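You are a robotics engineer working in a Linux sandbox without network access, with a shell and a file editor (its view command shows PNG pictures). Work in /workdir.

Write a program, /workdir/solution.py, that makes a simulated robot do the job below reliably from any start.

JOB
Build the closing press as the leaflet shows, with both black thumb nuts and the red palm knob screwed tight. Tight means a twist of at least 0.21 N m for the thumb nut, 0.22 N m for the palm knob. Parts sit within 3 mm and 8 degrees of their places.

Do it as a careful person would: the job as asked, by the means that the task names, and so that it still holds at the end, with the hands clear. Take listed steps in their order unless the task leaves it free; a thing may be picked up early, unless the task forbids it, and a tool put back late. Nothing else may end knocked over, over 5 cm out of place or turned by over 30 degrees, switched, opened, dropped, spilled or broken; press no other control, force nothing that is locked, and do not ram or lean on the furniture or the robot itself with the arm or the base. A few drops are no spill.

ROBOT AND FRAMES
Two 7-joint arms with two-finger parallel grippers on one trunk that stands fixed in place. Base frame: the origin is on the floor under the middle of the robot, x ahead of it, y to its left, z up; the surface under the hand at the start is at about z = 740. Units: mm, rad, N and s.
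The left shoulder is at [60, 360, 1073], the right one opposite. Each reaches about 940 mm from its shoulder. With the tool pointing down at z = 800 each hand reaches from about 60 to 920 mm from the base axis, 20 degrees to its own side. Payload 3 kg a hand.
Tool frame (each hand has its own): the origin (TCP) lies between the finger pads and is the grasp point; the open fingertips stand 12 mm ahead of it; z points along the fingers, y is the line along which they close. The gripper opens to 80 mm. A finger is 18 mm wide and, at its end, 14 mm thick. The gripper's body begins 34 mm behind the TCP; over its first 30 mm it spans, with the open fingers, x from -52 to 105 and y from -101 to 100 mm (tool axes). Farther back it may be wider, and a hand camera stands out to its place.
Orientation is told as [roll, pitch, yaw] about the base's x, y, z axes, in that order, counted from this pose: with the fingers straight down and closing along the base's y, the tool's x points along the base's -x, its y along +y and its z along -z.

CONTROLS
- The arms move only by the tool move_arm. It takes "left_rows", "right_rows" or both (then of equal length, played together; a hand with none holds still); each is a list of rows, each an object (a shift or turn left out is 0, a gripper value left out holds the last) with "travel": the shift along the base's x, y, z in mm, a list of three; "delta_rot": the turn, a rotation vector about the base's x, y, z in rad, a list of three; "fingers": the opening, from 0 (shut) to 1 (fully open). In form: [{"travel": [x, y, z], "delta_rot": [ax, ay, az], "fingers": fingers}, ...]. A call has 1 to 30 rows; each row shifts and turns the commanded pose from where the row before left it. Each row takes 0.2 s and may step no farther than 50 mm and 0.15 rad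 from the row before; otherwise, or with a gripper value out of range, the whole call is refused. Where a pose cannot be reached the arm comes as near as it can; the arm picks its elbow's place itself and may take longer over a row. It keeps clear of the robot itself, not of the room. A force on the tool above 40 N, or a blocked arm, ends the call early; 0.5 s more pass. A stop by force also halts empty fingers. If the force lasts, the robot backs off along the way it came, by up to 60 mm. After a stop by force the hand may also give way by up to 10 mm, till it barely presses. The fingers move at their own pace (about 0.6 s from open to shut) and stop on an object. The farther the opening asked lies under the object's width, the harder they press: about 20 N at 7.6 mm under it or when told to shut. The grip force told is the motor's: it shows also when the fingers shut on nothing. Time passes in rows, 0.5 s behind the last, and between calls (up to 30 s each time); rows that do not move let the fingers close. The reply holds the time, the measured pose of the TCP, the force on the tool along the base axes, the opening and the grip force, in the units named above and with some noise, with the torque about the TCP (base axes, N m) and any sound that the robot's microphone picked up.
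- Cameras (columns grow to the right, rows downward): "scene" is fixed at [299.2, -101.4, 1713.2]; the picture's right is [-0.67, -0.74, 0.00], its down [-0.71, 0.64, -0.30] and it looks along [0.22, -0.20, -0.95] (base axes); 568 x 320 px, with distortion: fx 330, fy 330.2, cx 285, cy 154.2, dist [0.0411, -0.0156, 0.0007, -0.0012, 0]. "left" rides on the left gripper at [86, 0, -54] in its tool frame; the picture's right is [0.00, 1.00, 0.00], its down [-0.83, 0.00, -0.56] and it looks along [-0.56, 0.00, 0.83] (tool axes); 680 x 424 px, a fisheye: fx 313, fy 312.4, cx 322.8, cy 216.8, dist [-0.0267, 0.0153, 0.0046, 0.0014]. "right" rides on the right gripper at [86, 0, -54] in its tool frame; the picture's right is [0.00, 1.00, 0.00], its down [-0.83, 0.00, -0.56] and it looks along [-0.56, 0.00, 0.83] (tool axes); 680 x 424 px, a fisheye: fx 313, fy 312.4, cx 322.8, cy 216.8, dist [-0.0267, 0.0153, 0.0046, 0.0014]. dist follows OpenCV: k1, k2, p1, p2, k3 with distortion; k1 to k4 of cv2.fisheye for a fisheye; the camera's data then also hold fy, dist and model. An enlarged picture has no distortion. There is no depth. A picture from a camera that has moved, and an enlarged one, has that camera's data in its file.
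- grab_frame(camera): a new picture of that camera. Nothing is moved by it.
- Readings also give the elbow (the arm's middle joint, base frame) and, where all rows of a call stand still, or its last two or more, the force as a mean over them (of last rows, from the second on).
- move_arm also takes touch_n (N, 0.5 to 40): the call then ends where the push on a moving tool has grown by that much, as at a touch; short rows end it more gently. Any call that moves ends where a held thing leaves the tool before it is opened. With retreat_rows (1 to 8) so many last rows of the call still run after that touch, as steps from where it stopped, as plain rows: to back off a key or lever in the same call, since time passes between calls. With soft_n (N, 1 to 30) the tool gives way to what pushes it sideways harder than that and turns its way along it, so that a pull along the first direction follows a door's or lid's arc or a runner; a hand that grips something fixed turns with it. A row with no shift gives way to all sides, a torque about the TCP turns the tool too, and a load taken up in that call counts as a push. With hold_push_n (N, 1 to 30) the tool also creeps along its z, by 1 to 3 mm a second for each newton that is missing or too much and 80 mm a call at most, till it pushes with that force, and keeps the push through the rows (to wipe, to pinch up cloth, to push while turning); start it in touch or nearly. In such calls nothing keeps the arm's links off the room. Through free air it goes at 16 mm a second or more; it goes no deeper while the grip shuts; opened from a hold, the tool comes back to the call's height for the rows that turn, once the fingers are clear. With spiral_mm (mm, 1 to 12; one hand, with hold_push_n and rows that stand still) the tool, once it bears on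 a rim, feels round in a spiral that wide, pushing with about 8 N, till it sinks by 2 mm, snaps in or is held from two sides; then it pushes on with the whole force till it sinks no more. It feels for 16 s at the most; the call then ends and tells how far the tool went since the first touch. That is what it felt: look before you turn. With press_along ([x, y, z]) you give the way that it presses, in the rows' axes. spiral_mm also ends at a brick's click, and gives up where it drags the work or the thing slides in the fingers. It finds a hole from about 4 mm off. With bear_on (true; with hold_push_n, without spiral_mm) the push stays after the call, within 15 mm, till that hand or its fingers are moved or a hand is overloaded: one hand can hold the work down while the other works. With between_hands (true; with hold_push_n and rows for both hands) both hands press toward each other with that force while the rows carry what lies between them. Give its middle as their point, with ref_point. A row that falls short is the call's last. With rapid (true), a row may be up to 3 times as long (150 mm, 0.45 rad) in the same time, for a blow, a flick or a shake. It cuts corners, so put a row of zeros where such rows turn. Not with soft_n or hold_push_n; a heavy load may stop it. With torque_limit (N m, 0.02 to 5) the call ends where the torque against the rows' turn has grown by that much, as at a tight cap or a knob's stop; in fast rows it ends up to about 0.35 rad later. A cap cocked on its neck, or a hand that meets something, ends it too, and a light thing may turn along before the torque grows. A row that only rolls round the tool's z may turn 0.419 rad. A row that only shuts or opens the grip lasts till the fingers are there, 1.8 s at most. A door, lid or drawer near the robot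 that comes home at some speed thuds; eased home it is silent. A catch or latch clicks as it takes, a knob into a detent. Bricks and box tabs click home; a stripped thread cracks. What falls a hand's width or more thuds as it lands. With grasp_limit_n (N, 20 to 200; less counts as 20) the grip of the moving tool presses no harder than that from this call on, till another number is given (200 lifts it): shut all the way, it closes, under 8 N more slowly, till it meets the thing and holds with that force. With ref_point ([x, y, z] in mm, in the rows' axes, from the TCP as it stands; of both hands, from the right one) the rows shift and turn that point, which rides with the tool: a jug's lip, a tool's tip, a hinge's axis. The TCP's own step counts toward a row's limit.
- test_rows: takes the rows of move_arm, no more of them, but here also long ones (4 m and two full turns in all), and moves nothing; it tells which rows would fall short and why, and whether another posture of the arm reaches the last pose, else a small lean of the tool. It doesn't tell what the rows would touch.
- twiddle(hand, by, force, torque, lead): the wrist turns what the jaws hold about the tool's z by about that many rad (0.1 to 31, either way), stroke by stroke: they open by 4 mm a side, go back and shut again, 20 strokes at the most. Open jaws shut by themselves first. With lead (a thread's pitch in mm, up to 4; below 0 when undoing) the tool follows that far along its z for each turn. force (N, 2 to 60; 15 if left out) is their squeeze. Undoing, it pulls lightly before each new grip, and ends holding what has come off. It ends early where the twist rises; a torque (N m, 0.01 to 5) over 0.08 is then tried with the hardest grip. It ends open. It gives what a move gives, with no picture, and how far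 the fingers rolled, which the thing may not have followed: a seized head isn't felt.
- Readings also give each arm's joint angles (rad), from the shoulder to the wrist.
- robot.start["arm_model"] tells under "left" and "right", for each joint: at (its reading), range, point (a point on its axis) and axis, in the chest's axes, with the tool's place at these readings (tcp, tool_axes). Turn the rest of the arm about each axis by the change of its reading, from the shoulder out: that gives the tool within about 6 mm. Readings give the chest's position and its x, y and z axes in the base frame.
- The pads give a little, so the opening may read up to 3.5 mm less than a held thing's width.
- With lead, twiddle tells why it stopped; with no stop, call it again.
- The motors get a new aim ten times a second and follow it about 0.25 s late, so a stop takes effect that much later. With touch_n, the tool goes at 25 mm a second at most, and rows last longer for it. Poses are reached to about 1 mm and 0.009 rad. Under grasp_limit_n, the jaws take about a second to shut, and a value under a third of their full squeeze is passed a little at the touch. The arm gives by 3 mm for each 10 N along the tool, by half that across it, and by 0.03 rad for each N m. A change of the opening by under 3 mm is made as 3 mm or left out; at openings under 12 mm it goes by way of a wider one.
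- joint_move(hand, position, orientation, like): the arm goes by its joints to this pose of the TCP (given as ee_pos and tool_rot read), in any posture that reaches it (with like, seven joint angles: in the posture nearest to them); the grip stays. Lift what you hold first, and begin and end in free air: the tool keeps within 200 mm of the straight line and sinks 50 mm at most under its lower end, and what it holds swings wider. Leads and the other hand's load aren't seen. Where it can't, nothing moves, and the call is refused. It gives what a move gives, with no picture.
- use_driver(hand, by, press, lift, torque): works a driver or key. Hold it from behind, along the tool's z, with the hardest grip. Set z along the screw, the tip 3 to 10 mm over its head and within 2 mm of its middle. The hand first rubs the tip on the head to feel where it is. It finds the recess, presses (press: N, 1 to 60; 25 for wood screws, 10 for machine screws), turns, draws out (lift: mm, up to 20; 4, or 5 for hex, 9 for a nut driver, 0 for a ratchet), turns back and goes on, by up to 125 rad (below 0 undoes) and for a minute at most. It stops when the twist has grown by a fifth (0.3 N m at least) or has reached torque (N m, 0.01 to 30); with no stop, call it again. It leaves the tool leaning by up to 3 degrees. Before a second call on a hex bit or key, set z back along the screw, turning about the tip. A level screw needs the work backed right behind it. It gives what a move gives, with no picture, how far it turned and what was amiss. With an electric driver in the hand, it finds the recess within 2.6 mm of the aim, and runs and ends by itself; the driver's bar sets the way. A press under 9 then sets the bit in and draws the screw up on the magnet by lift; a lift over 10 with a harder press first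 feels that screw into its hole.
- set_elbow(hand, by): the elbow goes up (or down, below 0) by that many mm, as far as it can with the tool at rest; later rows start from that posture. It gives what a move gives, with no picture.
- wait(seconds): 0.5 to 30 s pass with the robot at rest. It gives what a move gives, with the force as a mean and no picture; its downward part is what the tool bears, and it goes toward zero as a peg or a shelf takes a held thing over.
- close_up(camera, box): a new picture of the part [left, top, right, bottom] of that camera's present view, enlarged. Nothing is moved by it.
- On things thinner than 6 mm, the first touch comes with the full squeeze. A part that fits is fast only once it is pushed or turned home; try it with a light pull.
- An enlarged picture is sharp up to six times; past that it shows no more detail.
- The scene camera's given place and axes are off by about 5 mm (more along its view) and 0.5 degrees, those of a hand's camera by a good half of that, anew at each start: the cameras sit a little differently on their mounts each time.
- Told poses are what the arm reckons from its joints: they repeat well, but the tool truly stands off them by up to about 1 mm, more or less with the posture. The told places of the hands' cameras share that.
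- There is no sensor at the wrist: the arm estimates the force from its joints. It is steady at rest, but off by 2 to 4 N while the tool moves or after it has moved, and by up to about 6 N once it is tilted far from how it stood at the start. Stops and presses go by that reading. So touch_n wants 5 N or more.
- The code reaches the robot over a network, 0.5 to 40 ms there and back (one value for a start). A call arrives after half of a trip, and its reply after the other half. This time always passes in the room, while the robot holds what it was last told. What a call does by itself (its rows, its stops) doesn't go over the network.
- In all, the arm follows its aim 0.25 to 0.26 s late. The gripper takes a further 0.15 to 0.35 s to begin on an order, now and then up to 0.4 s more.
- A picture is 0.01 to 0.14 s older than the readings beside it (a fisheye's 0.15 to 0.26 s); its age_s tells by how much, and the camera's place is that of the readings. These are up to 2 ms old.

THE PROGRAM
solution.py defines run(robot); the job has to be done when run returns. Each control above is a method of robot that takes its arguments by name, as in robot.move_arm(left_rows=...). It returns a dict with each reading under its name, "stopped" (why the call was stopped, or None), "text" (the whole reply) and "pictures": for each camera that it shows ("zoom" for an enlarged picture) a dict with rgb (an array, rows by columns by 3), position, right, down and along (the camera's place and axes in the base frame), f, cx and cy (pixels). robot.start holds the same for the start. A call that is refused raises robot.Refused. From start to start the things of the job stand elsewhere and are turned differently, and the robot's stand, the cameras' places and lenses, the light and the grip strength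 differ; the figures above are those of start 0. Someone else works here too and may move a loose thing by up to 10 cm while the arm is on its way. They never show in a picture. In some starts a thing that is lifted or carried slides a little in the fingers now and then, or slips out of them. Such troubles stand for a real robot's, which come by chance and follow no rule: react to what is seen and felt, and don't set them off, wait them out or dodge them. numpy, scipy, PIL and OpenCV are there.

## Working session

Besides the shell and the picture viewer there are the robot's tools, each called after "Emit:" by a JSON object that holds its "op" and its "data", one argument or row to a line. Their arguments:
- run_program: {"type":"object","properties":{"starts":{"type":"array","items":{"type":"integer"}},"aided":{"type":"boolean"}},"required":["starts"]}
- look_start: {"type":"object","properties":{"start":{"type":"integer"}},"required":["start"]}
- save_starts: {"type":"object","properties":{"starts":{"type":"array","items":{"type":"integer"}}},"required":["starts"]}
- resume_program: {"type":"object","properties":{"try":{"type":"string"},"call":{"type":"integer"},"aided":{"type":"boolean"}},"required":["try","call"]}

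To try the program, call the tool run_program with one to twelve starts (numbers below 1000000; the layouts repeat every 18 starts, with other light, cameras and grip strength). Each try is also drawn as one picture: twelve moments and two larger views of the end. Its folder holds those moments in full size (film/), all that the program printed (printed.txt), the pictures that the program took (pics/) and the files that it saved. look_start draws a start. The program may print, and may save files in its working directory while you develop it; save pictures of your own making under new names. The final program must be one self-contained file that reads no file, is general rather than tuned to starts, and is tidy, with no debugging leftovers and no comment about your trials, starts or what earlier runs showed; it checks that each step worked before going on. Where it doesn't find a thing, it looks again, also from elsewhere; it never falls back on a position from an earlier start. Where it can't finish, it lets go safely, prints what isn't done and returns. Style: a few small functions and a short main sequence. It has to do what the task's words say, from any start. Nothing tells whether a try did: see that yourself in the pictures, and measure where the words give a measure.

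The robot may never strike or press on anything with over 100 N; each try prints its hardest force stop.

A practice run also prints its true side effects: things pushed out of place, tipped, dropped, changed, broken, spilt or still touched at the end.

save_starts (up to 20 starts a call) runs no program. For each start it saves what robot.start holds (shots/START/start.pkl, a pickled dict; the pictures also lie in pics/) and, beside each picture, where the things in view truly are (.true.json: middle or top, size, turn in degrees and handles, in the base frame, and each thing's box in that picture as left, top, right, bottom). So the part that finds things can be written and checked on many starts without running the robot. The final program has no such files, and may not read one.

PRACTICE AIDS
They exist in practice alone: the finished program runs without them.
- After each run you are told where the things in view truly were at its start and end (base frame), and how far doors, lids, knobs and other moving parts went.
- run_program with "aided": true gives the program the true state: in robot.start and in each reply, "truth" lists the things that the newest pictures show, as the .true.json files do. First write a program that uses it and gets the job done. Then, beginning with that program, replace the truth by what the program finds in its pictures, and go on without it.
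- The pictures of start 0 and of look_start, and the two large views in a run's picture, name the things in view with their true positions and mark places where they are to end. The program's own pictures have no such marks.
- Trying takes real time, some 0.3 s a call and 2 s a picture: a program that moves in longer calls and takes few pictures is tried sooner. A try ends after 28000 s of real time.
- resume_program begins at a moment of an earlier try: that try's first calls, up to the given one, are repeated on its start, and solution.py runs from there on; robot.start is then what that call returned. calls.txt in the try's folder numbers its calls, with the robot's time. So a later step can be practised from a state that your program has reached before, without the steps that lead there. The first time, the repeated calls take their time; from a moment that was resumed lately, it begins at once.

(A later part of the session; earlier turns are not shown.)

Emit:
{"op": "run_program", "data": {
  "starts": [54,58,60,109,120,121,122,123,124,125,126,127]
}}

```text
start 54: the program ran to its end; ended at 2297 s after 730 calls; force stops 0; side effects: none; picture: runs/017_start54/film.png
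truly, at the start (base frame, mm): press base middle [545.0, -340.0, 796.0], turned -90.0 degrees; die block middle [428.0, -335.0, 748.0], turned -89.0 degrees; ram plate middle [675.0, -393.0, 762.0], turned 68.0 degrees; keeper bar middle [453.0, -503.0, 745.0], turned 58.0 degrees; lock nest middle [607.0, -119.0, 753.0], turned -95.0 degrees; locating pin middle [363.0, -259.0, 759.0], turned 102.0 degrees; punch middle [432.0, -240.0, 762.0], turned -140.0 degrees; stop collar middle [448.0, -55.0, 754.0], turned -39.0 degrees; return spring middle [673.0, -556.0, 758.0], turned 37.0 degrees; lock nest middle [376.0, -212.0, 753.0], turned 76.0 degrees; locating pin middle [377.0, -468.0, 759.0], turned -27.0 degrees; punch middle [644.0, -128.0, 762.0], turned 6.0 degrees; stop collar middle [703.0, -220.0, 754.0], turned -42.0 degrees; return spring middle [368.0, -535.0, 758.0], turned 134.0 degrees; thumb nut middle [552.0, -491.0, 748.0], turned -154.0 degrees; thumb nut middle [592.0, -573.0, 748.0], turned 82.0 degrees
truly, at the end (base frame, mm): press base middle [545.0, -336.0, 796.0], turned -91.0 degrees; die block middle [545.0, -336.0, 768.0], turned -91.0 degrees; ram plate middle [546.0, -337.0, 846.0], turned 89.0 degrees; keeper bar middle [545.0, -338.0, 851.0], turned 89.0 degrees; lock nest middle [546.0, -318.0, 773.0], turned 89.0 degrees; locating pin middle [545.0, -381.0, 769.0], turned 135.0 degrees; punch middle [546.0, -318.0, 824.0], turned -88.0 degrees; stop collar middle [544.0, -417.0, 774.0], turned 39.0 degrees; return spring middle [545.0, -416.0, 806.0], turned 54.0 degrees; lock nest middle [546.0, -354.0, 773.0], turned 89.0 degrees; locating pin middle [546.0, -291.0, 769.0], turned -41.0 degrees; punch middle [545.0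, -355.0, 824.0], turned 40.0 degrees; stop collar middle [547.0, -256.0, 774.0], turned -25.0 degrees; return spring middle [547.0, -257.0, 806.0], turned 167.0 degrees; thumb nut middle [547.0, -256.0, 844.0], turned -160.0 degrees; thumb nut middle [544.0, -416.0, 844.0], turned 45.0 degrees

start 58: the program ran to its end; ended at 2593 s after 538 calls; force stops 4, the hardest at 40 N; side effects: none; picture: runs/017_start58/film.png
truly, at the start (base frame, mm): press base middle [495.0, -290.0, 796.0], turned -90.0 degrees; die block middle [353.0, -302.0, 748.0], turned -92.0 degrees; ram plate middle [621.0, -296.0, 762.0], turned -89.0 degrees; keeper bar middle [480.0, -452.0, 745.0], turned -134.0 degrees; lock nest middle [302.0, -52.0, 753.0], turned 56.0 degrees; locating pin middle [538.0, -136.0, 759.0], turned 173.0 degrees; punch middle [370.0, -178.0, 762.0], turned -21.0 degrees; stop collar middle [618.0, -125.0, 754.0], turned 30.0 degrees; return spring middle [490.0, -529.0, 758.0], turned 95.0 degrees; lock nest middle [665.0, -295.0, 753.0], turned 90.0 degrees; locating pin middle [328.0, -134.0, 759.0], turned -154.0 degrees; punch middle [394.0, -397.0, 762.0], turned 56.0 degrees; stop collar middle [571.0, -285.0, 754.0], turned 178.0 degrees; return spring middle [418.0, -522.0, 758.0], turned 105.0 degrees; thumb nut middle [384.0, -462.0, 748.0], turned 42.0 degrees; thumb nut middle [631.0, -538.0, 748.0], turned -168.0 degrees
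truly, at the end (base frame, mm): press base middle [492.0, -289.0, 796.0], turned -95.0 degrees; die block middle [492.0, -290.0, 768.0], turned 85.0 degrees; ram plate middle [492.0, -290.0, 846.0], turned -95.0 degrees; keeper bar middle [493.0, -290.0, 851.0], turned -95.0 degrees; lock nest middle [491.0, -308.0, 773.0], turned 85.0 degrees; locating pin middle [496.0, -245.0, 769.0], turned 55.0 degrees; punch middle [493.0, -273.0, 824.0], turned 53.0 degrees; stop collar middle [486.0, -370.0, 774.0], turned 25.0 degrees; return spring middle [499.0, -210.0, 806.0], turned 90.0 degrees; lock nest middle [494.0, -273.0, 773.0], turned 85.0 degrees; locating pin middle [489.0, -334.0, 769.0], turned -125.0 degrees; punch middle [491.0, -307.0, 824.0], turned 88.0 degrees; stop collar middle [499.0, -210.0, 774.0], turned -152.0 degrees; return spring middle [486.0, -369.0, 806.0], turned 100.0 degrees; thumb nut middle [498.0, -210.0, 844.0], turned 24.0 degrees; thumb nut middle [486.0, -369.0, 844.0], turned 146.0 degrees

start 60: the program ran to its end; ended at 1585 s after 576 calls; force stops 1, the hardest at 40 N; side effects: none; picture: runs/017_start60/film.png
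truly, at the start (base frame, mm): press base middle [495.0, -290.0, 796.0], turned -90.0 degrees; die block middle [367.0, -232.0, 748.0], turned 40.0 degrees; ram plate middle [620.0, -344.0, 762.0], turned -86.0 degrees; keeper bar middle [360.0, -383.0, 745.0], turned -7.0 degrees; lock nest middle [500.0, -66.0, 753.0], turned 111.0 degrees; locating pin middle [546.0, -42.0, 759.0], turned 155.0 degrees; punch middle [574.0, -163.0, 762.0], turned -138.0 degrees; stop collar middle [670.0, -54.0, 754.0], turned -33.0 degrees; return spring middle [471.0, -530.0, 758.0], turned 69.0 degrees; lock nest middle [558.0, -106.0, 753.0], turned 131.0 degrees; locating pin middle [486.0, -154.0, 759.0], turned 48.0 degrees; punch middle [325.0, -151.0, 762.0], turned -85.0 degrees; stop collar middle [641.0, -152.0, 754.0], turned 169.0 degrees; return spring middle [517.0, -549.0, 758.0], turned 163.0 degrees; thumb nut middle [515.0, -434.0, 748.0], turned 120.0 degrees; thumb nut middle [528.0, -497.0, 748.0], turned 136.0 degrees
truly, at the end (base frame, mm): press base middle [490.0, -291.0, 796.0], turned -94.0 degrees; die block middle [491.0, -291.0, 768.0], turned 86.0 degrees; ram plate middle [491.0, -291.0, 846.0], turned -94.0 degrees; keeper bar middle [360.0, -383.0, 745.0], turned -7.0 degrees; lock nest middle [489.0, -309.0, 773.0], turned 86.0 degrees; locating pin middle [487.0, -336.0, 769.0], turned 168.0 degrees; punch middle [574.0, -163.0, 762.0], turned -138.0 degrees; stop collar middle [496.0, -212.0, 774.0], turned 14.0 degrees; return spring middle [497.0, -211.0, 806.0], turned 65.0 degrees; lock nest middle [492.0, -274.0, 773.0], turned -94.0 degrees; locating pin middle [493.0, -247.0, 769.0], turned -89.0 degrees; punch middle [325.0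, -151.0, 762.0], turned -85.0 degrees; stop collar middle [484.0, -371.0, 774.0], turned -170.0 degrees; return spring middle [485.0, -371.0, 806.0], turned -175.0 degrees; thumb nut middle [515.0, -434.0, 748.0], turned 120.0 degrees; thumb nut middle [484.0, -371.0, 844.0], turned 163.0 degrees

start 109: the program ran to its end; ended at 1257 s after 547 calls; force stops 0; side effects: none; picture: runs/017_start109/film.png
truly, at the start (base frame, mm): press base middle [495.0, -390.0, 796.0], turned -90.0 degrees; die block middle [375.0, -435.0, 748.0], turned 4.0 degrees; ram plate middle [639.0, -410.0, 762.0], turned -92.0 degrees; keeper bar middle [408.0, -575.0, 745.0], turned -85.0 degrees; lock nest middle [358.0, -342.0, 753.0], turned -179.0 degrees; locating pin middle [400.0, -326.0, 759.0], turned -9.0 degrees; punch middle [331.0, -101.0, 762.0], turned -9.0 degrees; stop collar middle [616.0, -214.0, 754.0], turned 10.0 degrees; return spring middle [507.0, -641.0, 758.0], turned 3.0 degrees; lock nest middle [479.0, -168.0, 753.0], turned 63.0 degrees; locating pin middle [413.0, -106.0, 759.0], turned 37.0 degrees; punch middle [396.0, -290.0, 762.0], turned -67.0 degrees; stop collar middle [504.0, -556.0, 754.0], turned 87.0 degrees; return spring middle [724.0, -578.0, 758.0], turned 68.0 degrees; thumb nut middle [328.0, -295.0, 748.0], turned 155.0 degrees; thumb nut middle [576.0, -543.0, 748.0], turned 57.0 degrees
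truly, at the end (base frame, mm): press base middle [488.0, -390.0, 796.0], turned -96.0 degrees; die block middle [488.0, -391.0, 768.0], turned 84.0 degrees; ram plate middle [488.0, -391.0, 846.0], turned -96.0 degrees; keeper bar middle [408.0, -575.0, 745.0], turned -85.0 degrees; lock nest middle [489.0, -373.0, 773.0], turned -96.0 degrees; locating pin middle [492.0, -346.0, 769.0], turned -152.0 degrees; punch middle [331.0, -101.0, 762.0], turned -9.0 degrees; stop collar middle [496.0, -310.0, 774.0], turned 5.0 degrees; return spring middle [497.0, -310.0, 806.0], turned -3.0 degrees; lock nest middle [485.0, -409.0, 773.0], turned 84.0 degrees; locating pin middle [483.0, -435.0, 769.0], turned 32.0 degrees; punch middle [396.0, -290.0, 762.0], turned -67.0 degrees; stop collar middle [480.0, -470.0, 774.0], turned 81.0 degrees; return spring middle [480.0, -470.0, 806.0], turned 62.0 degrees; thumb nut middle [328.0, -295.0, 748.0], turned 155.0 degrees; thumb nut middle [480.0, -470.0, 844.0], turned 50.0 degrees

start 120: the program did not end by itself; ended at 2998 s after 27477 calls; force stops 0; side effects: none; picture: runs/017_start120/film.png
truly, at the start (base frame, mm): press base middle [595.0, -390.0, 796.0], turned -90.0 degrees; die block middle [406.0, -185.0, 748.0], turned 87.0 degrees; ram plate middle [723.0, -516.0, 762.0], turned -120.0 degrees; keeper bar middle [484.0, -500.0, 745.0], turned -78.0 degrees; lock nest middle [774.0, -190.0, 753.0], turned 23.0 degrees; locating pin middle [658.0, -218.0, 759.0], turned 65.0 degrees; punch middle [592.0, -241.0, 762.0], turned -125.0 degrees; stop collar middle [657.0, -109.0, 754.0], turned 14.0 degrees; return spring middle [833.0, -665.0, 758.0], turned 139.0 degrees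; lock nest middle [674.0, -170.0, 753.0], turned 49.0 degrees; locating pin middle [716.0, -165.0, 759.0], turned -59.0 degrees; punch middle [505.0, -380.0, 762.0], turned -100.0 degrees; stop collar middle [739.0, -281.0, 754.0], turned 174.0 degrees; return spring middle [614.0, -586.0, 758.0], turned -7.0 degrees; thumb nut middle [673.0, -348.0, 748.0], turned -12.0 degrees; thumb nut middle [750.0, -366.0, 748.0], turned 108.0 degrees
truly, at the end (base frame, mm): press base middle [595.0, -390.0, 796.0], turned -90.0 degrees; die block middle [594.0, -389.0, 768.0], turned 90.0 degrees; ram plate middle [682.0, -170.0, 762.0], turned -179.0 degrees; keeper bar middle [484.0, -500.0, 745.0], turned -78.0 degrees; lock nest middle [594.0, -372.0, 773.0], turned -90.0 degrees; locating pin middle [595.0, -345.0, 769.0], turned -105.0 degrees; punch middle [592.0, -241.0, 762.0], turned -125.0 degrees; stop collar middle [595.0, -310.0, 774.0], turned -38.0 degrees; return spring middle [833.0, -665.0, 758.0], turned 139.0 degrees; lock nest middle [595.0, -407.0, 773.0], turned 90.0 degrees; locating pin middle [595.0, -435.0, 769.0], turned -17.0 degrees; punch middle [505.0, -380.0, 762.0], turned -100.0 degrees; stop collar middle [595.0, -470.0, 774.0], turned 175.0 degrees; return spring middle [595.0, -470.0, 806.0], turned -8.0 degrees; thumb nut middle [673.0, -348.0, 748.0], turned -12.0 degrees; thumb nut middle [750.0, -366.0, 748.0], turned 108.0 degrees

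start 121: the program ran to its end; ended at 4489 s after 1807 calls; force stops 1, the hardest at 40 N; side effects: press punch on the floor; press palm on the floor; picture: runs/017_start121/film.png
truly, at the start (base frame, mm): press base middle [683.0, -418.0, 796.0], turned -90.0 degrees; die block middle [547.0, -346.0, 748.0], turned -111.0 degrees; ram plate middle [780.0, -372.0, 762.0], turned -90.0 degrees; keeper bar middle [561.0, -505.0, 745.0], turned 3.0 degrees; lock nest middle [723.0, -244.0, 753.0], turned -12.0 degrees; locating pin middle [659.0, -276.0, 759.0], turned -158.0 degrees; punch middle [683.0, -242.0, 762.0], turned 140.0 degrees; stop collar middle [468.0, -239.0, 754.0], turned 31.0 degrees; return spring middle [433.0, -490.0, 758.0], turned -70.0 degrees; lock nest middle [672.0, -199.0, 753.0], turned 88.0 degrees; locating pin middle [557.0, -433.0, 759.0], turned 4.0 degrees; punch middle [460.0, -296.0, 762.0], turned 27.0 degrees; stop collar middle [571.0, -104.0, 754.0], turned 23.0 degrees; return spring middle [733.0, -634.0, 758.0], turned -80.0 degrees; thumb nut middle [817.0, -631.0, 748.0], turned 28.0 degrees; thumb nut middle [491.0, -584.0, 748.0], turned -59.0 degrees
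truly, at the end (base frame, mm): press base middle [680.0, -422.0, 796.0], turned -94.0 degrees; die block middle [681.0, -422.0, 768.0], turned -94.0 degrees; ram plate middle [680.0, -423.0, 846.0], turned -94.0 degrees; keeper bar middle [515.0, -351.0, 745.0], turned 86.0 degrees; lock nest middle [680.0, -440.0, 773.0], turned -94.0 degrees; locating pin middle [684.0, -377.0, 769.0], turned 51.0 degrees; punch middle [467.0, -485.0, 6.0], turned 93.0 degrees; stop collar middle [685.0, -343.0, 774.0], turned 45.0 degrees; return spring middle [687.0, -342.0, 806.0], turned -47.0 degrees; lock nest middle [682.0, -404.0, 773.0], turned 87.0 degrees; locating pin middle [678.0, -466.0, 769.0], turned 25.0 degrees; punch middle [680.0, -441.0, 824.0], turned -37.0 degrees; stop collar middle [675.0, -502.0, 774.0], turned -6.0 degrees; return spring middle [676.0, -502.0, 806.0], turned -85.0 degrees; thumb nut middle [686.0, -342.0, 844.0], turned 61.0 degrees; thumb nut middle [675.0, -502.0, 844.0], turned -99.0 degrees

start 122: the program ran to its end; ended at 1020 s after 572 calls; force stops 0; side effects: none; picture: runs/017_start122/film.png
truly, at the start (base frame, mm): press base middle [544.0, -341.0, 796.0], turned -88.0 degrees; die block middle [381.0, -369.0, 748.0], turned -89.0 degrees; ram plate middle [656.0, -208.0, 762.0], turned -81.0 degrees; keeper bar middle [496.0, -554.0, 745.0], turned -66.0 degrees; lock nest middle [388.0, -267.0, 753.0], turned 179.0 degrees; locating pin middle [536.0, -140.0, 759.0], turned -32.0 degrees; punch middle [594.0, -127.0, 762.0], turned -39.0 degrees; stop collar middle [582.0, -514.0, 754.0], turned -46.0 degrees; return spring middle [702.0, -447.0, 758.0], turned 16.0 degrees; lock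 nest middle [430.0, -416.0, 753.0], turned 172.0 degrees; locating pin middle [521.0, -490.0, 759.0], turned -57.0 degrees; punch middle [430.0, -233.0, 762.0], turned 50.0 degrees; stop collar middle [369.0, -23.0, 754.0], turned 11.0 degrees; return spring middle [425.0, -533.0, 758.0], turned -170.0 degrees; thumb nut middle [654.0, -357.0, 748.0], turned -35.0 degrees; thumb nut middle [751.0, -602.0, 748.0], turned -4.0 degrees
truly, at the end (base frame, mm): press base middle [544.0, -341.0, 796.0], turned -88.0 degrees; die block middle [544.0, -342.0, 768.0], turned 92.0 degrees; ram plate middle [656.0, -208.0, 762.0], turned -81.0 degrees; keeper bar middle [496.0, -554.0, 745.0], turned -66.0 degrees; lock nest middle [545.0, -359.0, 773.0], turned 92.0 degrees; locating pin middle [546.0, -386.0, 769.0], turned 2.0 degrees; punch middle [594.0, -127.0, 762.0], turned -39.0 degrees; stop collar middle [547.0, -422.0, 774.0], turned -46.0 degrees; return spring middle [547.0, -422.0, 806.0], turned 24.0 degrees; lock nest middle [544.0, -323.0, 773.0], turned 92.0 degrees; locating pin middle [543.0, -297.0, 769.0], turned -177.0 degrees; punch middle [430.0, -233.0, 762.0], turned 50.0 degrees; stop collar middle [542.0, -262.0, 774.0], turned 12.0 degrees; return spring middle [686.0, -476.0, 750.0], turned 94.0 degrees; thumb nut middle [654.0, -357.0, 748.0], turned -35.0 degrees; thumb nut middle [751.0, -602.0, 748.0], turned -4.0 degrees

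start 123: the program ran to its end; ended at 1439 s after 794 calls; force stops 0; side effects: none; picture: runs/017_start123/film.png
truly, at the start (base frame, mm): press base middle [595.0, -340.0, 796.0], turned -90.0 degrees; die block middle [463.0, -338.0, 748.0], turned -3.0 degrees; ram plate middle [696.0, -371.0, 762.0], turned -78.0 degrees; keeper bar middle [514.0, -494.0, 745.0], turned 34.0 degrees; lock nest middle [548.0, -73.0, 753.0], turned 158.0 degrees; locating pin middle [646.0, -167.0, 759.0], turned -91.0 degrees; punch middle [511.0, -279.0, 762.0], turned 129.0 degrees; stop collar middle [636.0, -127.0, 754.0], turned 72.0 degrees; return spring middle [796.0, -341.0, 758.0], turned 65.0 degrees; lock nest middle [461.0, -227.0, 753.0], turned 129.0 degrees; locating pin middle [578.0, -196.0, 759.0], turned -46.0 degrees; punch middle [417.0, -236.0, 762.0], turned 100.0 degrees; stop collar middle [691.0, -108.0, 754.0], turned 24.0 degrees; return spring middle [503.0, -618.0, 758.0], turned -14.0 degrees; thumb nut middle [586.0, -511.0, 748.0], turned 113.0 degrees; thumb nut middle [731.0, -563.0, 748.0], turned -25.0 degrees
truly, at the end (base frame, mm): press base middle [595.0, -340.0, 796.0], turned -90.0 degrees; die block middle [595.0, -340.0, 768.0], turned 90.0 degrees; ram plate middle [696.0, -371.0, 762.0], turned -78.0 degrees; keeper bar middle [514.0, -494.0, 745.0], turned 34.0 degrees; lock nest middle [478.0, -44.0, 753.0], turned 158.0 degrees; locating pin middle [595.0, -385.0, 769.0], turned -100.0 degrees; punch middle [742.0, -230.0, 762.0], turned -84.0 degrees; stop collar middle [711.0, -170.0, 754.0], turned 20.0 degrees; return spring middle [796.0, -341.0, 758.0], turned 65.0 degrees; lock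 nest middle [596.0, -358.0, 773.0], turned -90.0 degrees; locating pin middle [596.0, -295.0, 769.0], turned -154.0 degrees; punch middle [606.0, -604.0, 762.0], turned 123.0 degrees; stop collar middle [471.0, -411.0, 754.0], turned -35.0 degrees; return spring middle [503.0, -618.0, 758.0], turned -14.0 degrees; thumb nut middle [586.0, -511.0, 748.0], turned 113.0 degrees; thumb nut middle [731.0, -563.0, 748.0], turned -25.0 degrees

start 124: the program ran to its end; ended at 1979 s after 849 calls; force stops 1, the hardest at 44 N; side effects: none; picture: runs/017_start124/film.png
truly, at the start (base frame, mm): press base middle [515.0, -310.0, 796.0], turned -92.0 degrees; die block middle [347.0, -256.0, 748.0], turned -73.0 degrees; ram plate middle [615.0, -291.0, 762.0], turned -88.0 degrees; keeper bar middle [411.0, -381.0, 745.0], turned -157.0 degrees; lock nest middle [319.0, -106.0, 753.0], turned -173.0 degrees; locating pin middle [589.0, -133.0, 759.0], turned -86.0 degrees; punch middle [579.0, -94.0, 762.0], turned -84.0 degrees; stop collar middle [421.0, -230.0, 754.0], turned 53.0 degrees; return spring middle [415.0, -275.0, 758.0], turned -74.0 degrees; lock nest middle [523.0, -154.0, 753.0], turned 69.0 degrees; locating pin middle [636.0, -33.0, 759.0], turned 81.0 degrees; punch middle [432.0, -173.0, 762.0], turned -72.0 degrees; stop collar middle [364.0, -2.0, 754.0], turned -84.0 degrees; return spring middle [433.0, -453.0, 758.0], turned 32.0 degrees; thumb nut middle [609.0, -472.0, 748.0], turned -81.0 degrees; thumb nut middle [428.0, -558.0, 748.0], turned 42.0 degrees
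truly, at the end (base frame, mm): press base middle [514.0, -309.0, 796.0], turned -92.0 degrees; die block middle [514.0, -309.0, 768.0], turned 88.0 degrees; ram plate middle [514.0, -310.0, 846.0], turned -92.0 degrees; keeper bar middle [514.0, -310.0, 851.0], turned -91.0 degrees; lock nest middle [513.0, -327.0, 773.0], turned -92.0 degrees; locating pin middle [512.0, -354.0, 769.0], turned -86.0 degrees; punch middle [515.0, -291.0, 824.0], turned -76.0 degrees; stop collar middle [511.0, -389.0, 774.0], turned 61.0 degrees; return spring middle [512.0, -388.0, 806.0], turned -75.0 degrees; lock nest middle [515.0, -290.0, 773.0], turned -92.0 degrees; locating pin middle [515.0, -264.0, 769.0], turned -74.0 degrees; punch middle [514.0, -328.0, 824.0], turned -3.0 degrees; stop collar middle [517.0, -229.0, 774.0], turned -134.0 degrees; return spring middle [518.0, -229.0, 806.0], turned 32.0 degrees; thumb nut middle [517.0, -229.0, 844.0], turned -88.0 degrees; thumb nut middle [511.0, -389.0, 844.0], turned 6.0 degrees

start 125: the program ran to its end; ended at 6144 s after 1138 calls; force stops 0; side effects: none; picture: runs/017_start125/film.png
truly, at the start (base frame, mm): press base middle [496.0, -312.0, 796.0], turned -88.0 degrees; die block middle [375.0, -360.0, 748.0], turned 81.0 degrees; ram plate middle [623.0, -287.0, 762.0], turned -90.0 degrees; keeper bar middle [649.0, -432.0, 745.0], turned -33.0 degrees; lock nest middle [319.0, -112.0, 753.0], turned 40.0 degrees; locating pin middle [518.0, -64.0, 759.0], turned 115.0 degrees; punch middle [313.0, -24.0, 762.0], turned 140.0 degrees; stop collar middle [668.0, -131.0, 754.0], turned -4.0 degrees; return spring middle [430.0, -456.0, 758.0], turned -147.0 degrees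; lock nest middle [641.0, -78.0, 753.0], turned 126.0 degrees; locating pin middle [316.0, -177.0, 759.0], turned -179.0 degrees; punch middle [543.0, -125.0, 762.0], turned 172.0 degrees; stop collar middle [470.0, -165.0, 754.0], turned -131.0 degrees; return spring middle [333.0, -520.0, 758.0], turned 123.0 degrees; thumb nut middle [557.0, -478.0, 748.0], turned 23.0 degrees; thumb nut middle [507.0, -558.0, 748.0], turned -70.0 degrees
truly, at the end (base frame, mm): press base middle [492.0, -312.0, 796.0], turned -91.0 degrees; die block middle [492.0, -312.0, 768.0], turned -91.0 degrees; ram plate middle [493.0, -312.0, 846.0], turned -91.0 degrees; keeper bar middle [649.0, -432.0, 745.0], turned -33.0 degrees; lock nest middle [492.0, -330.0, 773.0], turned 89.0 degrees; locating pin middle [491.0, -357.0, 769.0], turned 139.0 degrees; punch middle [313.0, -24.0, 762.0], turned 140.0 degrees; stop collar middle [494.0, -232.0, 774.0], turned 11.0 degrees; return spring middle [494.0, -232.0, 806.0], turned -95.0 degrees; lock nest middle [492.0, -294.0, 773.0], turned -90.0 degrees; locating pin middle [493.0, -267.0, 769.0], turned 61.0 degrees; punch middle [543.0, -125.0, 762.0], turned 172.0 degrees; stop collar middle [491.0, -393.0, 774.0], turned -141.0 degrees; return spring middle [491.0, -393.0, 806.0], turned 147.0 degrees; thumb nut middle [493.0, -232.0, 844.0], turned -104.0 degrees; thumb nut middle [491.0, -392.0, 844.0], turned -72.0 degrees

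start 126: the program ran to its end; ended at 901 s after 497 calls; force stops 0; side effects: none; picture: runs/017_start126/film.png
truly, at the start (base frame, mm): press base middle [545.0, -340.0, 796.0], turned -90.0 degrees; die block middle [428.0, -335.0, 748.0], turned -89.0 degrees; ram plate middle [675.0, -393.0, 762.0], turned 68.0 degrees; keeper bar middle [453.0, -503.0, 745.0], turned 58.0 degrees; lock nest middle [607.0, -119.0, 753.0], turned -95.0 degrees; locating pin middle [363.0, -259.0, 759.0], turned 102.0 degrees; punch middle [432.0, -240.0, 762.0], turned -140.0 degrees; stop collar middle [448.0, -55.0, 754.0], turned -39.0 degrees; return spring middle [673.0, -556.0, 758.0], turned 37.0 degrees; lock nest middle [376.0, -212.0, 753.0], turned 76.0 degrees; locating pin middle [377.0, -468.0, 759.0], turned -27.0 degrees; punch middle [644.0, -128.0, 762.0], turned 6.0 degrees; stop collar middle [703.0, -220.0, 754.0], turned -42.0 degrees; return spring middle [368.0, -535.0, 758.0], turned 134.0 degrees; thumb nut middle [552.0, -491.0, 748.0], turned -154.0 degrees; thumb nut middle [592.0, -573.0, 748.0], turned 82.0 degrees
truly, at the end (base frame, mm): press base middle [545.0, -340.0, 796.0], turned -90.0 degrees; die block middle [544.0, -340.0, 768.0], turned -90.0 degrees; ram plate middle [675.0, -393.0, 762.0], turned 68.0 degrees; keeper bar middle [453.0, -503.0, 745.0], turned 58.0 degrees; lock nest middle [545.0, -358.0, 773.0], turned 90.0 degrees; locating pin middle [545.0, -295.0, 769.0], turned -36.0 degrees; punch middle [432.0, -240.0, 762.0], turned -140.0 degrees; stop collar middle [448.0, -55.0, 754.0], turned -39.0 degrees; return spring middle [673.0, -556.0, 758.0], turned 37.0 degrees; lock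 nest middle [393.0, -142.0, 753.0], turned 84.0 degrees; locating pin middle [544.0, -385.0, 769.0], turned -12.0 degrees; punch middle [644.0, -128.0, 762.0], turned 6.0 degrees; stop collar middle [703.0, -220.0, 754.0], turned -42.0 degrees; return spring middle [368.0, -535.0, 758.0], turned 134.0 degrees; thumb nut middle [552.0, -491.0, 748.0], turned -154.0 degrees; thumb nut middle [592.0, -573.0, 748.0], turned 82.0 degrees

start 127: the program ran to its end; ended at 1208 s after 552 calls; force stops 0; side effects: none; picture: runs/017_start127/film.png
truly, at the start (base frame, mm): press base middle [495.0, -390.0, 796.0], turned -90.0 degrees; die block middle [375.0, -435.0, 748.0], turned 4.0 degrees; ram plate middle [639.0, -410.0, 762.0], turned -92.0 degrees; keeper bar middle [408.0, -575.0, 745.0], turned -85.0 degrees; lock nest middle [358.0, -342.0, 753.0], turned -179.0 degrees; locating pin middle [400.0, -326.0, 759.0], turned -9.0 degrees; punch middle [331.0, -101.0, 762.0], turned -9.0 degrees; stop collar middle [616.0, -214.0, 754.0], turned 10.0 degrees; return spring middle [507.0, -642.0, 758.0], turned 3.0 degrees; lock nest middle [479.0, -168.0, 753.0], turned 63.0 degrees; locating pin middle [413.0, -106.0, 759.0], turned 37.0 degrees; punch middle [396.0, -290.0, 762.0], turned -67.0 degrees; stop collar middle [504.0, -556.0, 754.0], turned 87.0 degrees; return spring middle [724.0, -579.0, 758.0], turned 68.0 degrees; thumb nut middle [328.0, -295.0, 748.0], turned 155.0 degrees; thumb nut middle [576.0, -543.0, 748.0], turned 57.0 degrees
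truly, at the end (base frame, mm): press base middle [495.0, -399.0, 796.0], turned -91.0 degrees; die block middle [495.0, -399.0, 768.0], turned 90.0 degrees; ram plate middle [494.0, -400.0, 846.0], turned -91.0 degrees; keeper bar middle [408.0, -575.0, 745.0], turned -85.0 degrees; lock nest middle [495.0, -381.0, 773.0], turned -91.0 degrees; locating pin middle [495.0, -355.0, 769.0], turned -152.0 degrees; punch middle [331.0, -101.0, 762.0], turned -9.0 degrees; stop collar middle [495.0, -320.0, 774.0], turned 10.0 degrees; return spring middle [497.0, -319.0, 806.0], turned 2.0 degrees; lock nest middle [495.0, -417.0, 773.0], turned 89.0 degrees; locating pin middle [495.0, -444.0, 769.0], turned 7.0 degrees; punch middle [396.0, -290.0, 762.0], turned -67.0 degrees; stop collar middle [493.0, -480.0, 774.0], turned 85.0 degrees; return spring middle [493.0, -478.0, 806.0], turned 67.0 degrees; thumb nut middle [328.0, -295.0, 748.0], turned 155.0 degrees; thumb nut middle [494.0, -479.0, 844.0], turned 59.0 degrees
```

```bash
cd /workdir && for s in 54 58 60 109 120 121 122 123 124 125 126 127; do echo "== $s"; grep -E "^(Looking|Stopped|DROPPED|CRASH|END|The press)" runs/017_start$s/log.txt | cut -c1-130 | uniq -c | head -14; done
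```

```text
== 54
      1 Looking again: the stop collar is no longer where it was.
      2 Looking again: the stop collar is not in the fingers.
      1 Looking again: the return spring is not in the fingers.
      1 Looking again: the ram plate is no longer where it was.
      2 Looking again: the thumb nut did not get tight.
      1 The press is built, with both thumb nuts and the palm knob tight.
      1 END t2297
== 58
      2 Looking again: the thumb nut did not get tight.
      1 The press is built, with both thumb nuts and the palm knob tight.
      1 END t2593
== 60
      2 Looking again: the thumb nut is not at its place.
      2 Looking again: the arm was stopped: stopped in row 12 (right hand): the force on the tool changed by as much as was asked; the com
      4 Looking again: the arm was stopped: stopped in row 11 (right hand): the force on the tool changed by as much as was asked; the com
      1 Stopped: the thumb nut could not be built in. Not done: thumb nut, thumb nut, punch, punch, keeper bar, palm knob.
      1 END t1585
== 109
      1 Looking again: the thumb nut is not at its place.
      1 Looking again: the arm was stopped: stopped in row 11 (right hand): the force on the tool changed by as much as was asked; the com
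      1 Looking again: the arm was stopped: stopped in row 12 (right hand): the force on the tool changed by as much as was asked; the com
      2 Looking again: the arm was stopped: stopped in row 11 (right hand): the force on the tool changed by as much as was asked; the com
      1 Looking again: the arm was stopped: stopped in row 10 (right hand): the force on the tool changed by as much as was asked; the com
      1 Looking again: the arm was stopped: stopped in row 11 (right hand): the force on the tool changed by as much as was asked; the com
      1 Looking again: the arm was stopped: stopped in row 10 (right hand): the force on the tool changed by as much as was asked; the com
      1 Stopped: the thumb nut could not be built in. Not done: thumb nut, thumb nut, punch, punch, keeper bar, palm knob.
      1 END t1257
== 120
      1 DROPPED locating pin
      1 Looking again: the locating pin is not in the fingers.
      1 Looking again: the locating pin is no longer where it was.
      1 DROPPED stop collar
      1 Looking again: the stop collar is not in the fingers.
      1 Looking again: the palm knob is no longer where it was.
      4 Looking again: the return spring cannot be brought to its place.
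== 121
      1 DROPPED lock nest
      1 Looking again: the lock nest is not in the fingers.
      1 Looking again: the thumb nut is not at its place.
      1 Looking again: the thumb nut did not get tight.
      3 Looking again: the thumb nut is not at its place.
      1 DROPPED punch
      1 Looking again: the punch is not in the fingers.
      1 Looking again: the punch is not where it was put.
      2 Looking again: the fingers did not get round the fallen punch.
      2 Looking again: the punch cannot be brought to its place.
      1 Looking again: the palm knob is not where it was put.
      4 Looking again: the keeper bar is not where it was put.
      1 Looking again: the punch cannot be reached.
      1 Looking again: the keeper bar is not where it was put.
== 122
      1 DROPPED return spring
      1 Looking again: the return spring is not in the fingers.
      2 Looking again: the fingers did not get round the fallen return spring.
      1 Looking again: the fallen return spring is not in the fingers.
      1 Looking again: the fingers did not get round the fallen return spring.
      1 Looking again: the fallen return spring is not in the fingers.
      1 Looking again: the fingers did not get round the fallen return spring.
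      1 Looking again: the fallen return spring is not in the fingers.
      1 Looking again: the return spring is not in the fingers.
      1 Stopped: the return spring could not be built in. Not done: return spring, ram plate, thumb nut, thumb nut, punch, punch, keeper b
      1 END t1020
== 123
      1 DROPPED locating pin
      1 Looking again: the locating pin is not in the fingers.
      1 DROPPED lock nest
      1 Looking again: the lock nest is not in the fingers.
      2 Looking again: the fingers did not get round the fallen lock nest.
      1 Looking again: the lock nest cannot be brought to its place.
      2 Looking again: the fingers did not get round the fallen lock nest.
      1 Looking again: the lock nest cannot be brought to its place.
      1 Looking again: the fingers did not get round the fallen lock nest.
      1 Looking again: the stop collar is not where it was put.
      1 Stopped: the lock nest could not be built in. Not done: lock nest, stop collar, stop collar, return spring, return spring, ram pla
      1 END t1438
== 124
      1 Looking again: the die block is not in the fingers.
      1 DROPPED stop collar
      1 Looking again: the stop collar is not in the fingers.
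      1 Looking again: the stop collar is not where it was put.
      1 DROPPED punch
      1 Looking again: the punch is not in the fingers.
      1 Looking again: the arm was stopped: stopped in row 6 (right hand): the force on the tool passed its limit at 44 N (the readings ar
      1 Looking again: the punch cannot be brought to its place.
      1 The press is built, with both thumb nuts and the palm knob tight.
      1 END t1978
== 125
      1 DROPPED return spring
      3 Looking again: the return spring is not in the fingers.
      1 Looking again: the fallen return spring is not where it was put.
      1 Looking again: the return spring is not in the fingers.
      1 Looking again: the return spring is no longer where it was.
      1 Looking again: the return spring is not in the fingers.
      1 Looking again: the arm was stopped: stopped in row 21 (right hand): the held thing left the tool; the commanded pose is now the me
      1 DROPPED thumb nut
      1 Looking again: the thumb nut is not in the fingers.
      1 Looking again: the thumb nut is not at its place.
      8 Looking again: the thumb nut did not get tight.
      1 Stopped: the thumb nut could not be built in. Not done: thumb nut, punch, punch, keeper bar, palm knob.
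      1 END t6144
== 126
      1 DROPPED lock nest
      1 Looking again: the lock nest is not in the fingers.
      8 Looking again: the fingers did not get round the fallen lock nest.
      1 Stopped: the lock nest could not be built in. Not done: lock nest, stop collar, stop collar, return spring, return spring, ram pla
      1 END t901
== 127
      1 Looking again: the thumb nut did not get tight.
      1 Looking again: the arm was stopped: stopped in row 10 (right hand): the force on the tool changed by as much as was asked; the com
      1 Looking again: the arm was stopped: stopped in row 11 (right hand): the force on the tool changed by as much as was asked; the com
      2 Looking again: the arm was stopped: stopped in row 12 (right hand): the force on the tool changed by as much as was asked; the com
      1 Looking again: the arm was stopped: stopped in row 11 (right hand): the force on the tool changed by as much as was asked; the com
      1 Looking again: the arm was stopped: stopped in row 10 (right hand): the force on the tool changed by as much as was asked; the com
      1 Looking again: the arm was stopped: stopped in row 12 (right hand): the force on the tool changed by as much as was asked; the com
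      1 Stopped: the thumb nut could not be built in. Not done: thumb nut, thumb nut, punch, punch, keeper bar, palm knob.
      1 END t1208
```

```bash
cd /workdir && for s in 54 109 127; do echo "== $s"; grep -E "twidd|LADDER|>screw" runs/017_start$s/log.txt | sed -E "s/\{'by': 31, 'force': 20, 'torque': 0.5, 'lead': 1.25\}//; s/ el\[[^]]*\]//; s/.right joints allow[^]]*\],? ?//; s/ +/ /g" | cut -c1-330 | head -16; done
```

```text
== 54
 >screw t826 #505 (thumb nut -80)
 #507 t893 twidd0 -> [ 546. -419.3 855.6] rot[-0.01 0.01 -2.69] F[1. 0. 3.] T[ 0.07 -0.14 -0.08] op43.5 gf0 {'fingers rolled': 20.071, 'strokes': 7}
 #508 t954 twidd0 -> [ 545.4 -419.2 853.2] rot[ 0. 0.02 -2.71] F[-1. -1. 1.] T[ 0.31 -0.19 -0.26] op42.3 gf0 {'fingers rolled': 15.708, 'strokes': 6}
 #509 t992 twidd0 -> [ 545.1 -419.5 853.2] rot[ 0.01 -0.01 -0.36] F[-1. -1. 1.] T[ 0.05 -0.24 -0.02] op42.3 gf0 it turns too hard, or the strokes slip, at about 0.40 N m {'fingers rolled': 3.386, 'strokes': 4}
 #510 t1031 twidd0 -> [ 545.1 -419.3 854.8] rot[-0.01 -0.01 0.51] F[-0. 1. -0.] T[-0.19 -0.23 -0.27] op44.7 gf0 the twist at the wrist rose to the torque asked for {'fingers rolled': 6.475, 'strokes': 5}
 #511 t1103 twidd0 -> [ 544. -418.9 859. ] rot[ 0. 0.01 -2.65] F[-1. -1. 1.] T[ 0.15 -0.12 -0.09] op43.2 gf0 {'fingers rolled': 18.85, 'strokes': 7}
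 #512 t1163 twidd0 -> [ 543. -418.7 860.5] rot[ 0. 0.01 -2.66] F[ 0. -0. 2.] T[ 0.11 -0.03 0.02] op42.3 gf0 {'fingers rolled': 12.566, 'strokes': 6}
 #513 t1235 twidd0 -> [ 542.2 -419.9 863.3] rot[-0. 0. -2.69] F[ 0. -1. 1.] T[ 0.1 -0.17 -0.18] op42.0 gf0 {'fingers rolled': 15.708, 'strokes': 6}
 #514 t1288 twidd0 -> [ 544.8 -414.6 865.2] rot[ 0. 0. -0.99] F[ 1. -2. 1.] T[ 0.35 -0.05 0.01] op0.0 gf14 the grip shut on nothing {'fingers rolled': 8.57, 'strokes': 4}
 >screw t1371 #554 (thumb nut -80)
 #556 t1446 twidd0 -> [ 542.5 -421.4 861.7] rot[-0. 0. -2.71] F[ 1. -0. 0.] T[-0.08 0.03 -0.22] op45.0 gf0 {'fingers rolled': 14.853, 'strokes': 8}
 #557 t1491 twidd0 -> [ 541.3 -421. 862.6] rot[ 0.01 -0. -0.47] F[ 1. -1. 0.] T[ 0.24 -0.02 -0.19] op42.6 gf0 the twist at the wrist rose to the torque asked for {'fingers rolled': 4.049, 'strokes': 5}
 #558 t1548 twidd0 -> [ 531.5 -425. 865.1] rot[ 0.02 0.02 -0.96] F[-1. -1. 0.] T[ 0.16 -0.28 -0.15] op0.0 gf19 the grip shut on nothing {'fingers rolled': 5.55, 'strokes': 6}
 #559 t1550 twidd0 -> [ 531.4 -425. 865.1] rot[ 0.02 0.02 -0.96] F[-1. -1. 0.] T[ 0.17 -0.27 -0.17] op0.0 gf19 the jaws are shut, and hold nothing {'fingers rolled': 0.0, 'strokes': 0}
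 #560 t1552 twidd0 -> [ 531.4 -424.9 865.1] rot[ 0.02 0.02 -0.96] F[-1. -1. 0.] T[ 0.14 -0.28 -0.17] op0.0 gf19 the jaws are shut, and hold nothing {'fingers rolled': 0.0, 'strokes': 0}
 #561 t1554 twidd0 -> [ 531.5 -425. 865.1] rot[ 0.02 0.02 -0.96] F[-1. -1. 0.] T[ 0.15 -0.27 -0.17] op0.0 gf19 the jaws are shut, and hold nothing {'fingers rolled': 0.0, 'strokes': 0}
== 109
 >screw t434 #283 (thumb nut -80)
 #285 t502 twidd0 -> [ 495.1 -469.6 856. ] rot[ 0.01 -0. -2.83] F[1. 0. 1.] T[-0.21 0.11 0.06] op45.4 gf0 {'fingers rolled': 20.071, 'strokes': 7}
 #286 t566 twidd0 -> [ 495.8 -469.6 853.1] rot[-0. -0.01 -2.83] F[0. 1. 0.] T[-0.11 -0.02 0.13] op45.4 gf0 {'fingers rolled': 15.708, 'strokes': 6}
 #287 t615 twidd0 -> [ 492.1 -469.9 855.1] rot[ 0. 0. -0.57] F[0. 2. 1.] T[-0.26 0.02 0.13] op45.2 gf0 it turns too hard, or the strokes slip, at about 0.45 N m {'fingers rolled': 6.964, 'strokes': 5}
 #288 t685 twidd0 -> [ 488. -468.3 861.4] rot[ 0. -0.01 -2.81] F[1. 0. 0.] T[-0.17 0.11 0.02] op45.7 gf0 {'fingers rolled': 15.882, 'strokes': 8}
 #289 t745 twidd0 -> [ 476.8 -468.3 862.8] rot[ 0.01 0.01 -0.4 ] F[ 0. -0. 1.] T[-0.18 0.01 -0.15] op66.2 gf0 the twist at the wrist rose to the torque asked for {'fingers rolled': 5.725, 'strokes': 5}
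 #290 t761 twidd0 -> [ 476.6 -469. 862.2] rot[ 0.01 0.02 -0.39] F[-1. 2. 2.] T[-0.2 0.05 -0.08] op43.2 gf0 the twist at the wrist rose to the torque asked for {'fingers rolled': 0.716, 'strokes': 2}
== 127
 >screw t428 #283 (thumb nut -80)
 #285 t496 twidd0 -> [ 494.3 -469.2 857.5] rot[ 0.01 -0. -2.82] F[1. 0. 0.] T[-0.17 0.09 0.09] op45.3 gf0 {'fingers rolled': 20.071, 'strokes': 7}
 #286 t558 twidd0 -> [ 494.2 -469.9 855.9] rot[ 0.01 -0.01 -2.83] F[ 0. -0. 0.] T[-0.18 -0.05 -0.08] op45.3 gf0 {'fingers rolled': 15.708, 'strokes': 6}
 #287 t595 twidd0 -> [ 493.4 -468.9 856.1] rot[ 0. 0. -0.87] F[ 1. -1. 0.] T[-0.33 0.09 0.05] op42.3 gf0 the twist at the wrist rose to the torque asked for {'fingers rolled': 4.224, 'strokes': 4}
 #288 t636 twidd0 -> [ 494. -468.6 859.2] rot[ 0. -0.01 -1.93] F[ 1. -1. -2.] T[0.02 0.03 0.04] op42.6 gf0 it turns too hard, or the strokes slip, at about 0.46 N m {'fingers rolled': 6.65, 'strokes': 5}
 #289 t663 twidd0 -> [ 495.5 -468. 860.3] rot[-0. 0.01 -1.78] F[ 2. -0. -1.] T[-0.07 0.22 0.04] op44.1 gf0 the twist at the wrist rose to the torque asked for {'fingers rolled': 3.543, 'strokes': 3}
 #290 t703 twidd0 -> [ 506.8 -460.6 862.7] rot[-0. 0.02 -2.25] F[ 1. -1. -1.] T[-0.13 0.23 -0.01] op42.9 gf0 it turns too hard, or the strokes slip, at about 0.48 N m {'fingers rolled': 2.932, 'strokes': 4}
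 #291 t707 twidd0 -> [ 507.4 -459.8 862.5] rot[-0. 0.02 -2.25] F[ 1. -0. -1.] T[-0.11 0.11 -0.05] op0.0 gf15 the jaws are shut, and hold nothing {'fingers rolled': 0.0, 'strokes': 0}
 #292 t709 twidd0 -> [ 507.4 -459.8 862.5] rot[-0. 0.02 -2.25] F[ 1. -0. -1.] T[-0.12 0.1 -0.04] op0.0 gf15 the jaws are shut, and hold nothing {'fingers rolled': 0.0, 'strokes': 0}
```

```bash
cd /workdir && f(){ grep -E "twidd|>screw" runs/017_start$1/log.txt | sed -E "s/\{'by': 31, 'force': 20, 'torque': 0.5, 'lead': 1.25\}//; s/'by': 3, 'force': 20, //; s/, 'lead': 1.25//; s/ el\[[^]]*\]//; s/.right joints allow[^]]*\],? ?//; s/ +/ /g; s/ rot\[[^]]*\]//; s/ F\[[^]]*\]//; s/ T\[[^]]*\]//; s/twidd0//; s/'fingers rolled'//; s/the twist at the wrist rose to the torque asked for/ROSE/; s/it turns too hard, or the strokes slip, at about/HARD/" | cut -c1-130; }; echo 58; f 58 | tail -22; echo 124; f 124; echo 54; f 54 | tail -12; for s in 54 58 60 109 120 121 122 123 124 125 126 127; do echo -n "$s: "; grep -oE "gf[0-9]+" runs/017_start$s/log.txt | sort | uniq -c | sort -rn | sed -n 2,3p | tr '\n' ' '; done; echo; grep -il crack runs/017*/log.txt
```

```text
58
 #407 t1708  -> [ 491.3 -370.9 858.4] op45.2 gf0 {'stops so far': '2, the hardest at 40 N', : 12.915, 'strokes': 5}
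 #408 t1747  -> [ 491.5 -371.2 858.4] op42.9 gf0 HARD 0.44 N m {'stops so far': '2, the hardest at 40 N', : 4.294, 'strokes': 4}
 #409 t1832  -> [ 490.9 -371.1 858.4] op44.4 gf0 ROSE {'stops so far': '2, the hardest at 40 N', : 12.881, 'strokes': 9}
 #410 t1860  -> [ 490.9 -371.1 858.5] op43.5 gf0 ROSE {'stops so far': '2, the hardest at 40 N', : 3.473, 'strokes': 4}
 >screw t1890 #431 (thumb nut 80)
 #433 t1957  -> [ 496.1 -211.3 855.9] op44.4 gf0 {'stops so far': '2, the hardest at 40 N', : 19.373, 'strokes': 7}
 #434 t2018  -> [ 495.7 -210.6 853.1] op42.3 gf0 {'stops so far': '2, the hardest at 40 N', : 15.533, 'strokes': 6}
 #435 t2044  -> [ 496. -210.8 853. ] op29.3 gf24 the force on the tool passed its limit at 40 N (the readings are from after the s
 #436 t2061  -> [ 494.8 -211. 853.1] op29.3 gf23 the force on the tool passed its limit at 40 N (the readings are from after the s
 #437 t2109  -> [ 495.2 -211.2 853.8] op45.2 gf0 ROSE {'stops so far': '4, the hardest at 40 N', : 6.126, 'strokes': 6}
 #438 t2148  -> [ 495.1 -210.1 855.8] op43.2 gf0 ROSE {'stops so far': '4, the hardest at 40 N', : 7.47, 'strokes': 5}
 #439 t2166 {'torque': 0.7} -> [ 495.6 -208.8 856.2] op43.8 gf0 {'stops so far': '4, the hardest at 40 N', : 3.002, 'strokes': 3}
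 #440 t2182 {'torque': 1.0} -> [ 497. -209.8 856.9] op45.2 gf0 {'stops so far': '4, the hardest at 40 N', : 3.002, 'strokes': 3}
 #441 t2199 {'torque': 1.5} -> [ 495. -209.8 857. ] op45.2 gf0 {'stops so far': '4, the hardest at 40 N', : 3.002, 'strokes': 2}
 >screw t2319 #525 (palm knob 0)
 #527 t2389  -> [ 492.8 -290. 889.3] op65.2 gf0 {'stops so far': '4, the hardest at 40 N', : 19.199, 'strokes': 7}
 #528 t2455  -> [ 492.9 -289.6 886.9] op66.1 gf0 {'stops so far': '4, the hardest at 40 N', : 15.708, 'strokes': 6}
 #529 t2490  -> [ 493. -289.7 886.2] op65.0 gf0 ROSE {'stops so far': '4, the hardest at 40 N', : 3.211, 'strokes': 4}
 #530 t2504  -> [ 493.1 -289.5 886.3] op65.0 gf0 ROSE {'stops so far': '4, the hardest at 40 N', : 0.209, 'strokes': 2}
 #531 t2526 {'torque': 0.7} -> [ 493.7 -294. 887.6] op65.0 gf0 {'stops so far': '4, the hardest at 40 N', : 3.002, 'strokes': 3}
 #532 t2561 {'torque': 1.0} -> [ 493.2 -290.3 888.2] op64.7 gf0 HARD 0.64 N m {'stops so far': '4, the hardest at 40 N', : 2.443, 
 #533 t2586 {'torque': 1.5} -> [ 492.2 -290. 890. ] op64.7 gf0 {'stops so far': '4, the hardest at 40 N', : 3.002, 'strokes': 3}
124
 >screw t711 #437 (thumb nut -80)
 #439 t778  -> [ 513.3 -389.3 856.4] op44.5 gf0 {: 19.199, 'strokes': 7}
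 #440 t840  -> [ 513.2 -390.2 853.3] op44.5 gf0 {: 15.708, 'strokes': 6}
 #441 t866  -> [ 513. -389.3 852.8] op42.2 gf0 ROSE {: 2.443, 'strokes': 3}
 #442 t919  -> [ 511.8 -389.4 853.1] op43.3 gf0 ROSE {: 8.674, 'strokes': 5}
 >screw t949 #463 (thumb nut 80)
 #465 t1018  -> [ 517.9 -229.6 857.8] op45.2 gf0 {: 19.373, 'strokes': 7}
 #466 t1082  -> [ 517.6 -230. 855.3] op45.2 gf0 {: 15.708, 'strokes': 6}
 #467 t1119  -> [ 517.9 -229.6 854.7] op44.5 gf0 ROSE {: 4.922, 'strokes': 4}
 #468 t1160  -> [ 517.8 -229.2 856.1] op42.2 gf0 ROSE {: 6.318, 'strokes': 4}
 >screw t1789 #839 (palm knob 0)
 #841 t1859  -> [ 514.8 -309. 887.1] op65.0 gf0 {'stops so far': '1, the hardest at 44 N', : 19.199, 'strokes': 7}
 #842 t1925  -> [ 514.6 -309.6 882.5] op65.7 gf0 {'stops so far': '1, the hardest at 44 N', : 15.708, 'strokes': 6}
 #843 t1960  -> [ 514.6 -309.7 882.1] op65.0 gf0 ROSE {'stops so far': '1, the hardest at 44 N', : 3.194, 'strokes': 4}
 #844 t1974  -> [ 514.6 -309.7 882. ] op65.0 gf0 ROSE {'stops so far': '1, the hardest at 44 N', : 0.262, 'strokes': 2}
54
 #606 t1704  -> [ 544.7 -415.5 862.6] op45.3 gf0 ROSE {: 10.664, 'strokes': 7}
 #607 t1747  -> [ 546.7 -416.5 863. ] op44.4 gf0 ROSE {: 2.566, 'strokes': 5}
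 >screw t1778 #630 (thumb nut 80)
 #632 t1846  -> [ 547.2 -256.3 855.2] op42.6 gf0 {: 20.071, 'strokes': 7}
 #633 t1907  -> [ 547.2 -256.2 851.7] op42.6 gf0 {: 15.708, 'strokes': 6}
 #634 t1933  -> [ 547.1 -256. 851.7] op42.3 gf0 ROSE {: 2.443, 'strokes': 3}
 #635 t1988  -> [ 546.7 -255.9 854.5] op42.9 gf0 ROSE {: 6.667, 'strokes': 6}
 >screw t2109 #720 (palm knob 0)
 #722 t2179  -> [ 545.6 -336.5 888.1] op65.1 gf0 {: 19.024, 'strokes': 7}
 #723 t2243  -> [ 546.1 -336.4 885.9] op65.1 gf0 {: 15.882, 'strokes': 6}
 #724 t2279  -> [ 545.9 -336.9 885.8] op65.1 gf0 ROSE {: 3.194, 'strokes': 4}
 #725 t2293  -> [ 546.1 -336.6 885.9] op64.8 gf0 ROSE {: 0.017, 'strokes': 2}
54:     106 gf24      46 gf19 58:      98 gf25      16 gf7 60:      69 gf23       6 gf24 109:      60 gf23       7 gf24 120:     160 gf21      23 gf20 121:     234 gf40      39 gf31 122:      52 gf37      31 gf28 123:      94 gf44      18 gf34 124:     144 gf28      20 gf22 125:     102 gf21     100 gf27 126:      30 gf26      13 gf20 127:      59 gf25      13 gf15 
```

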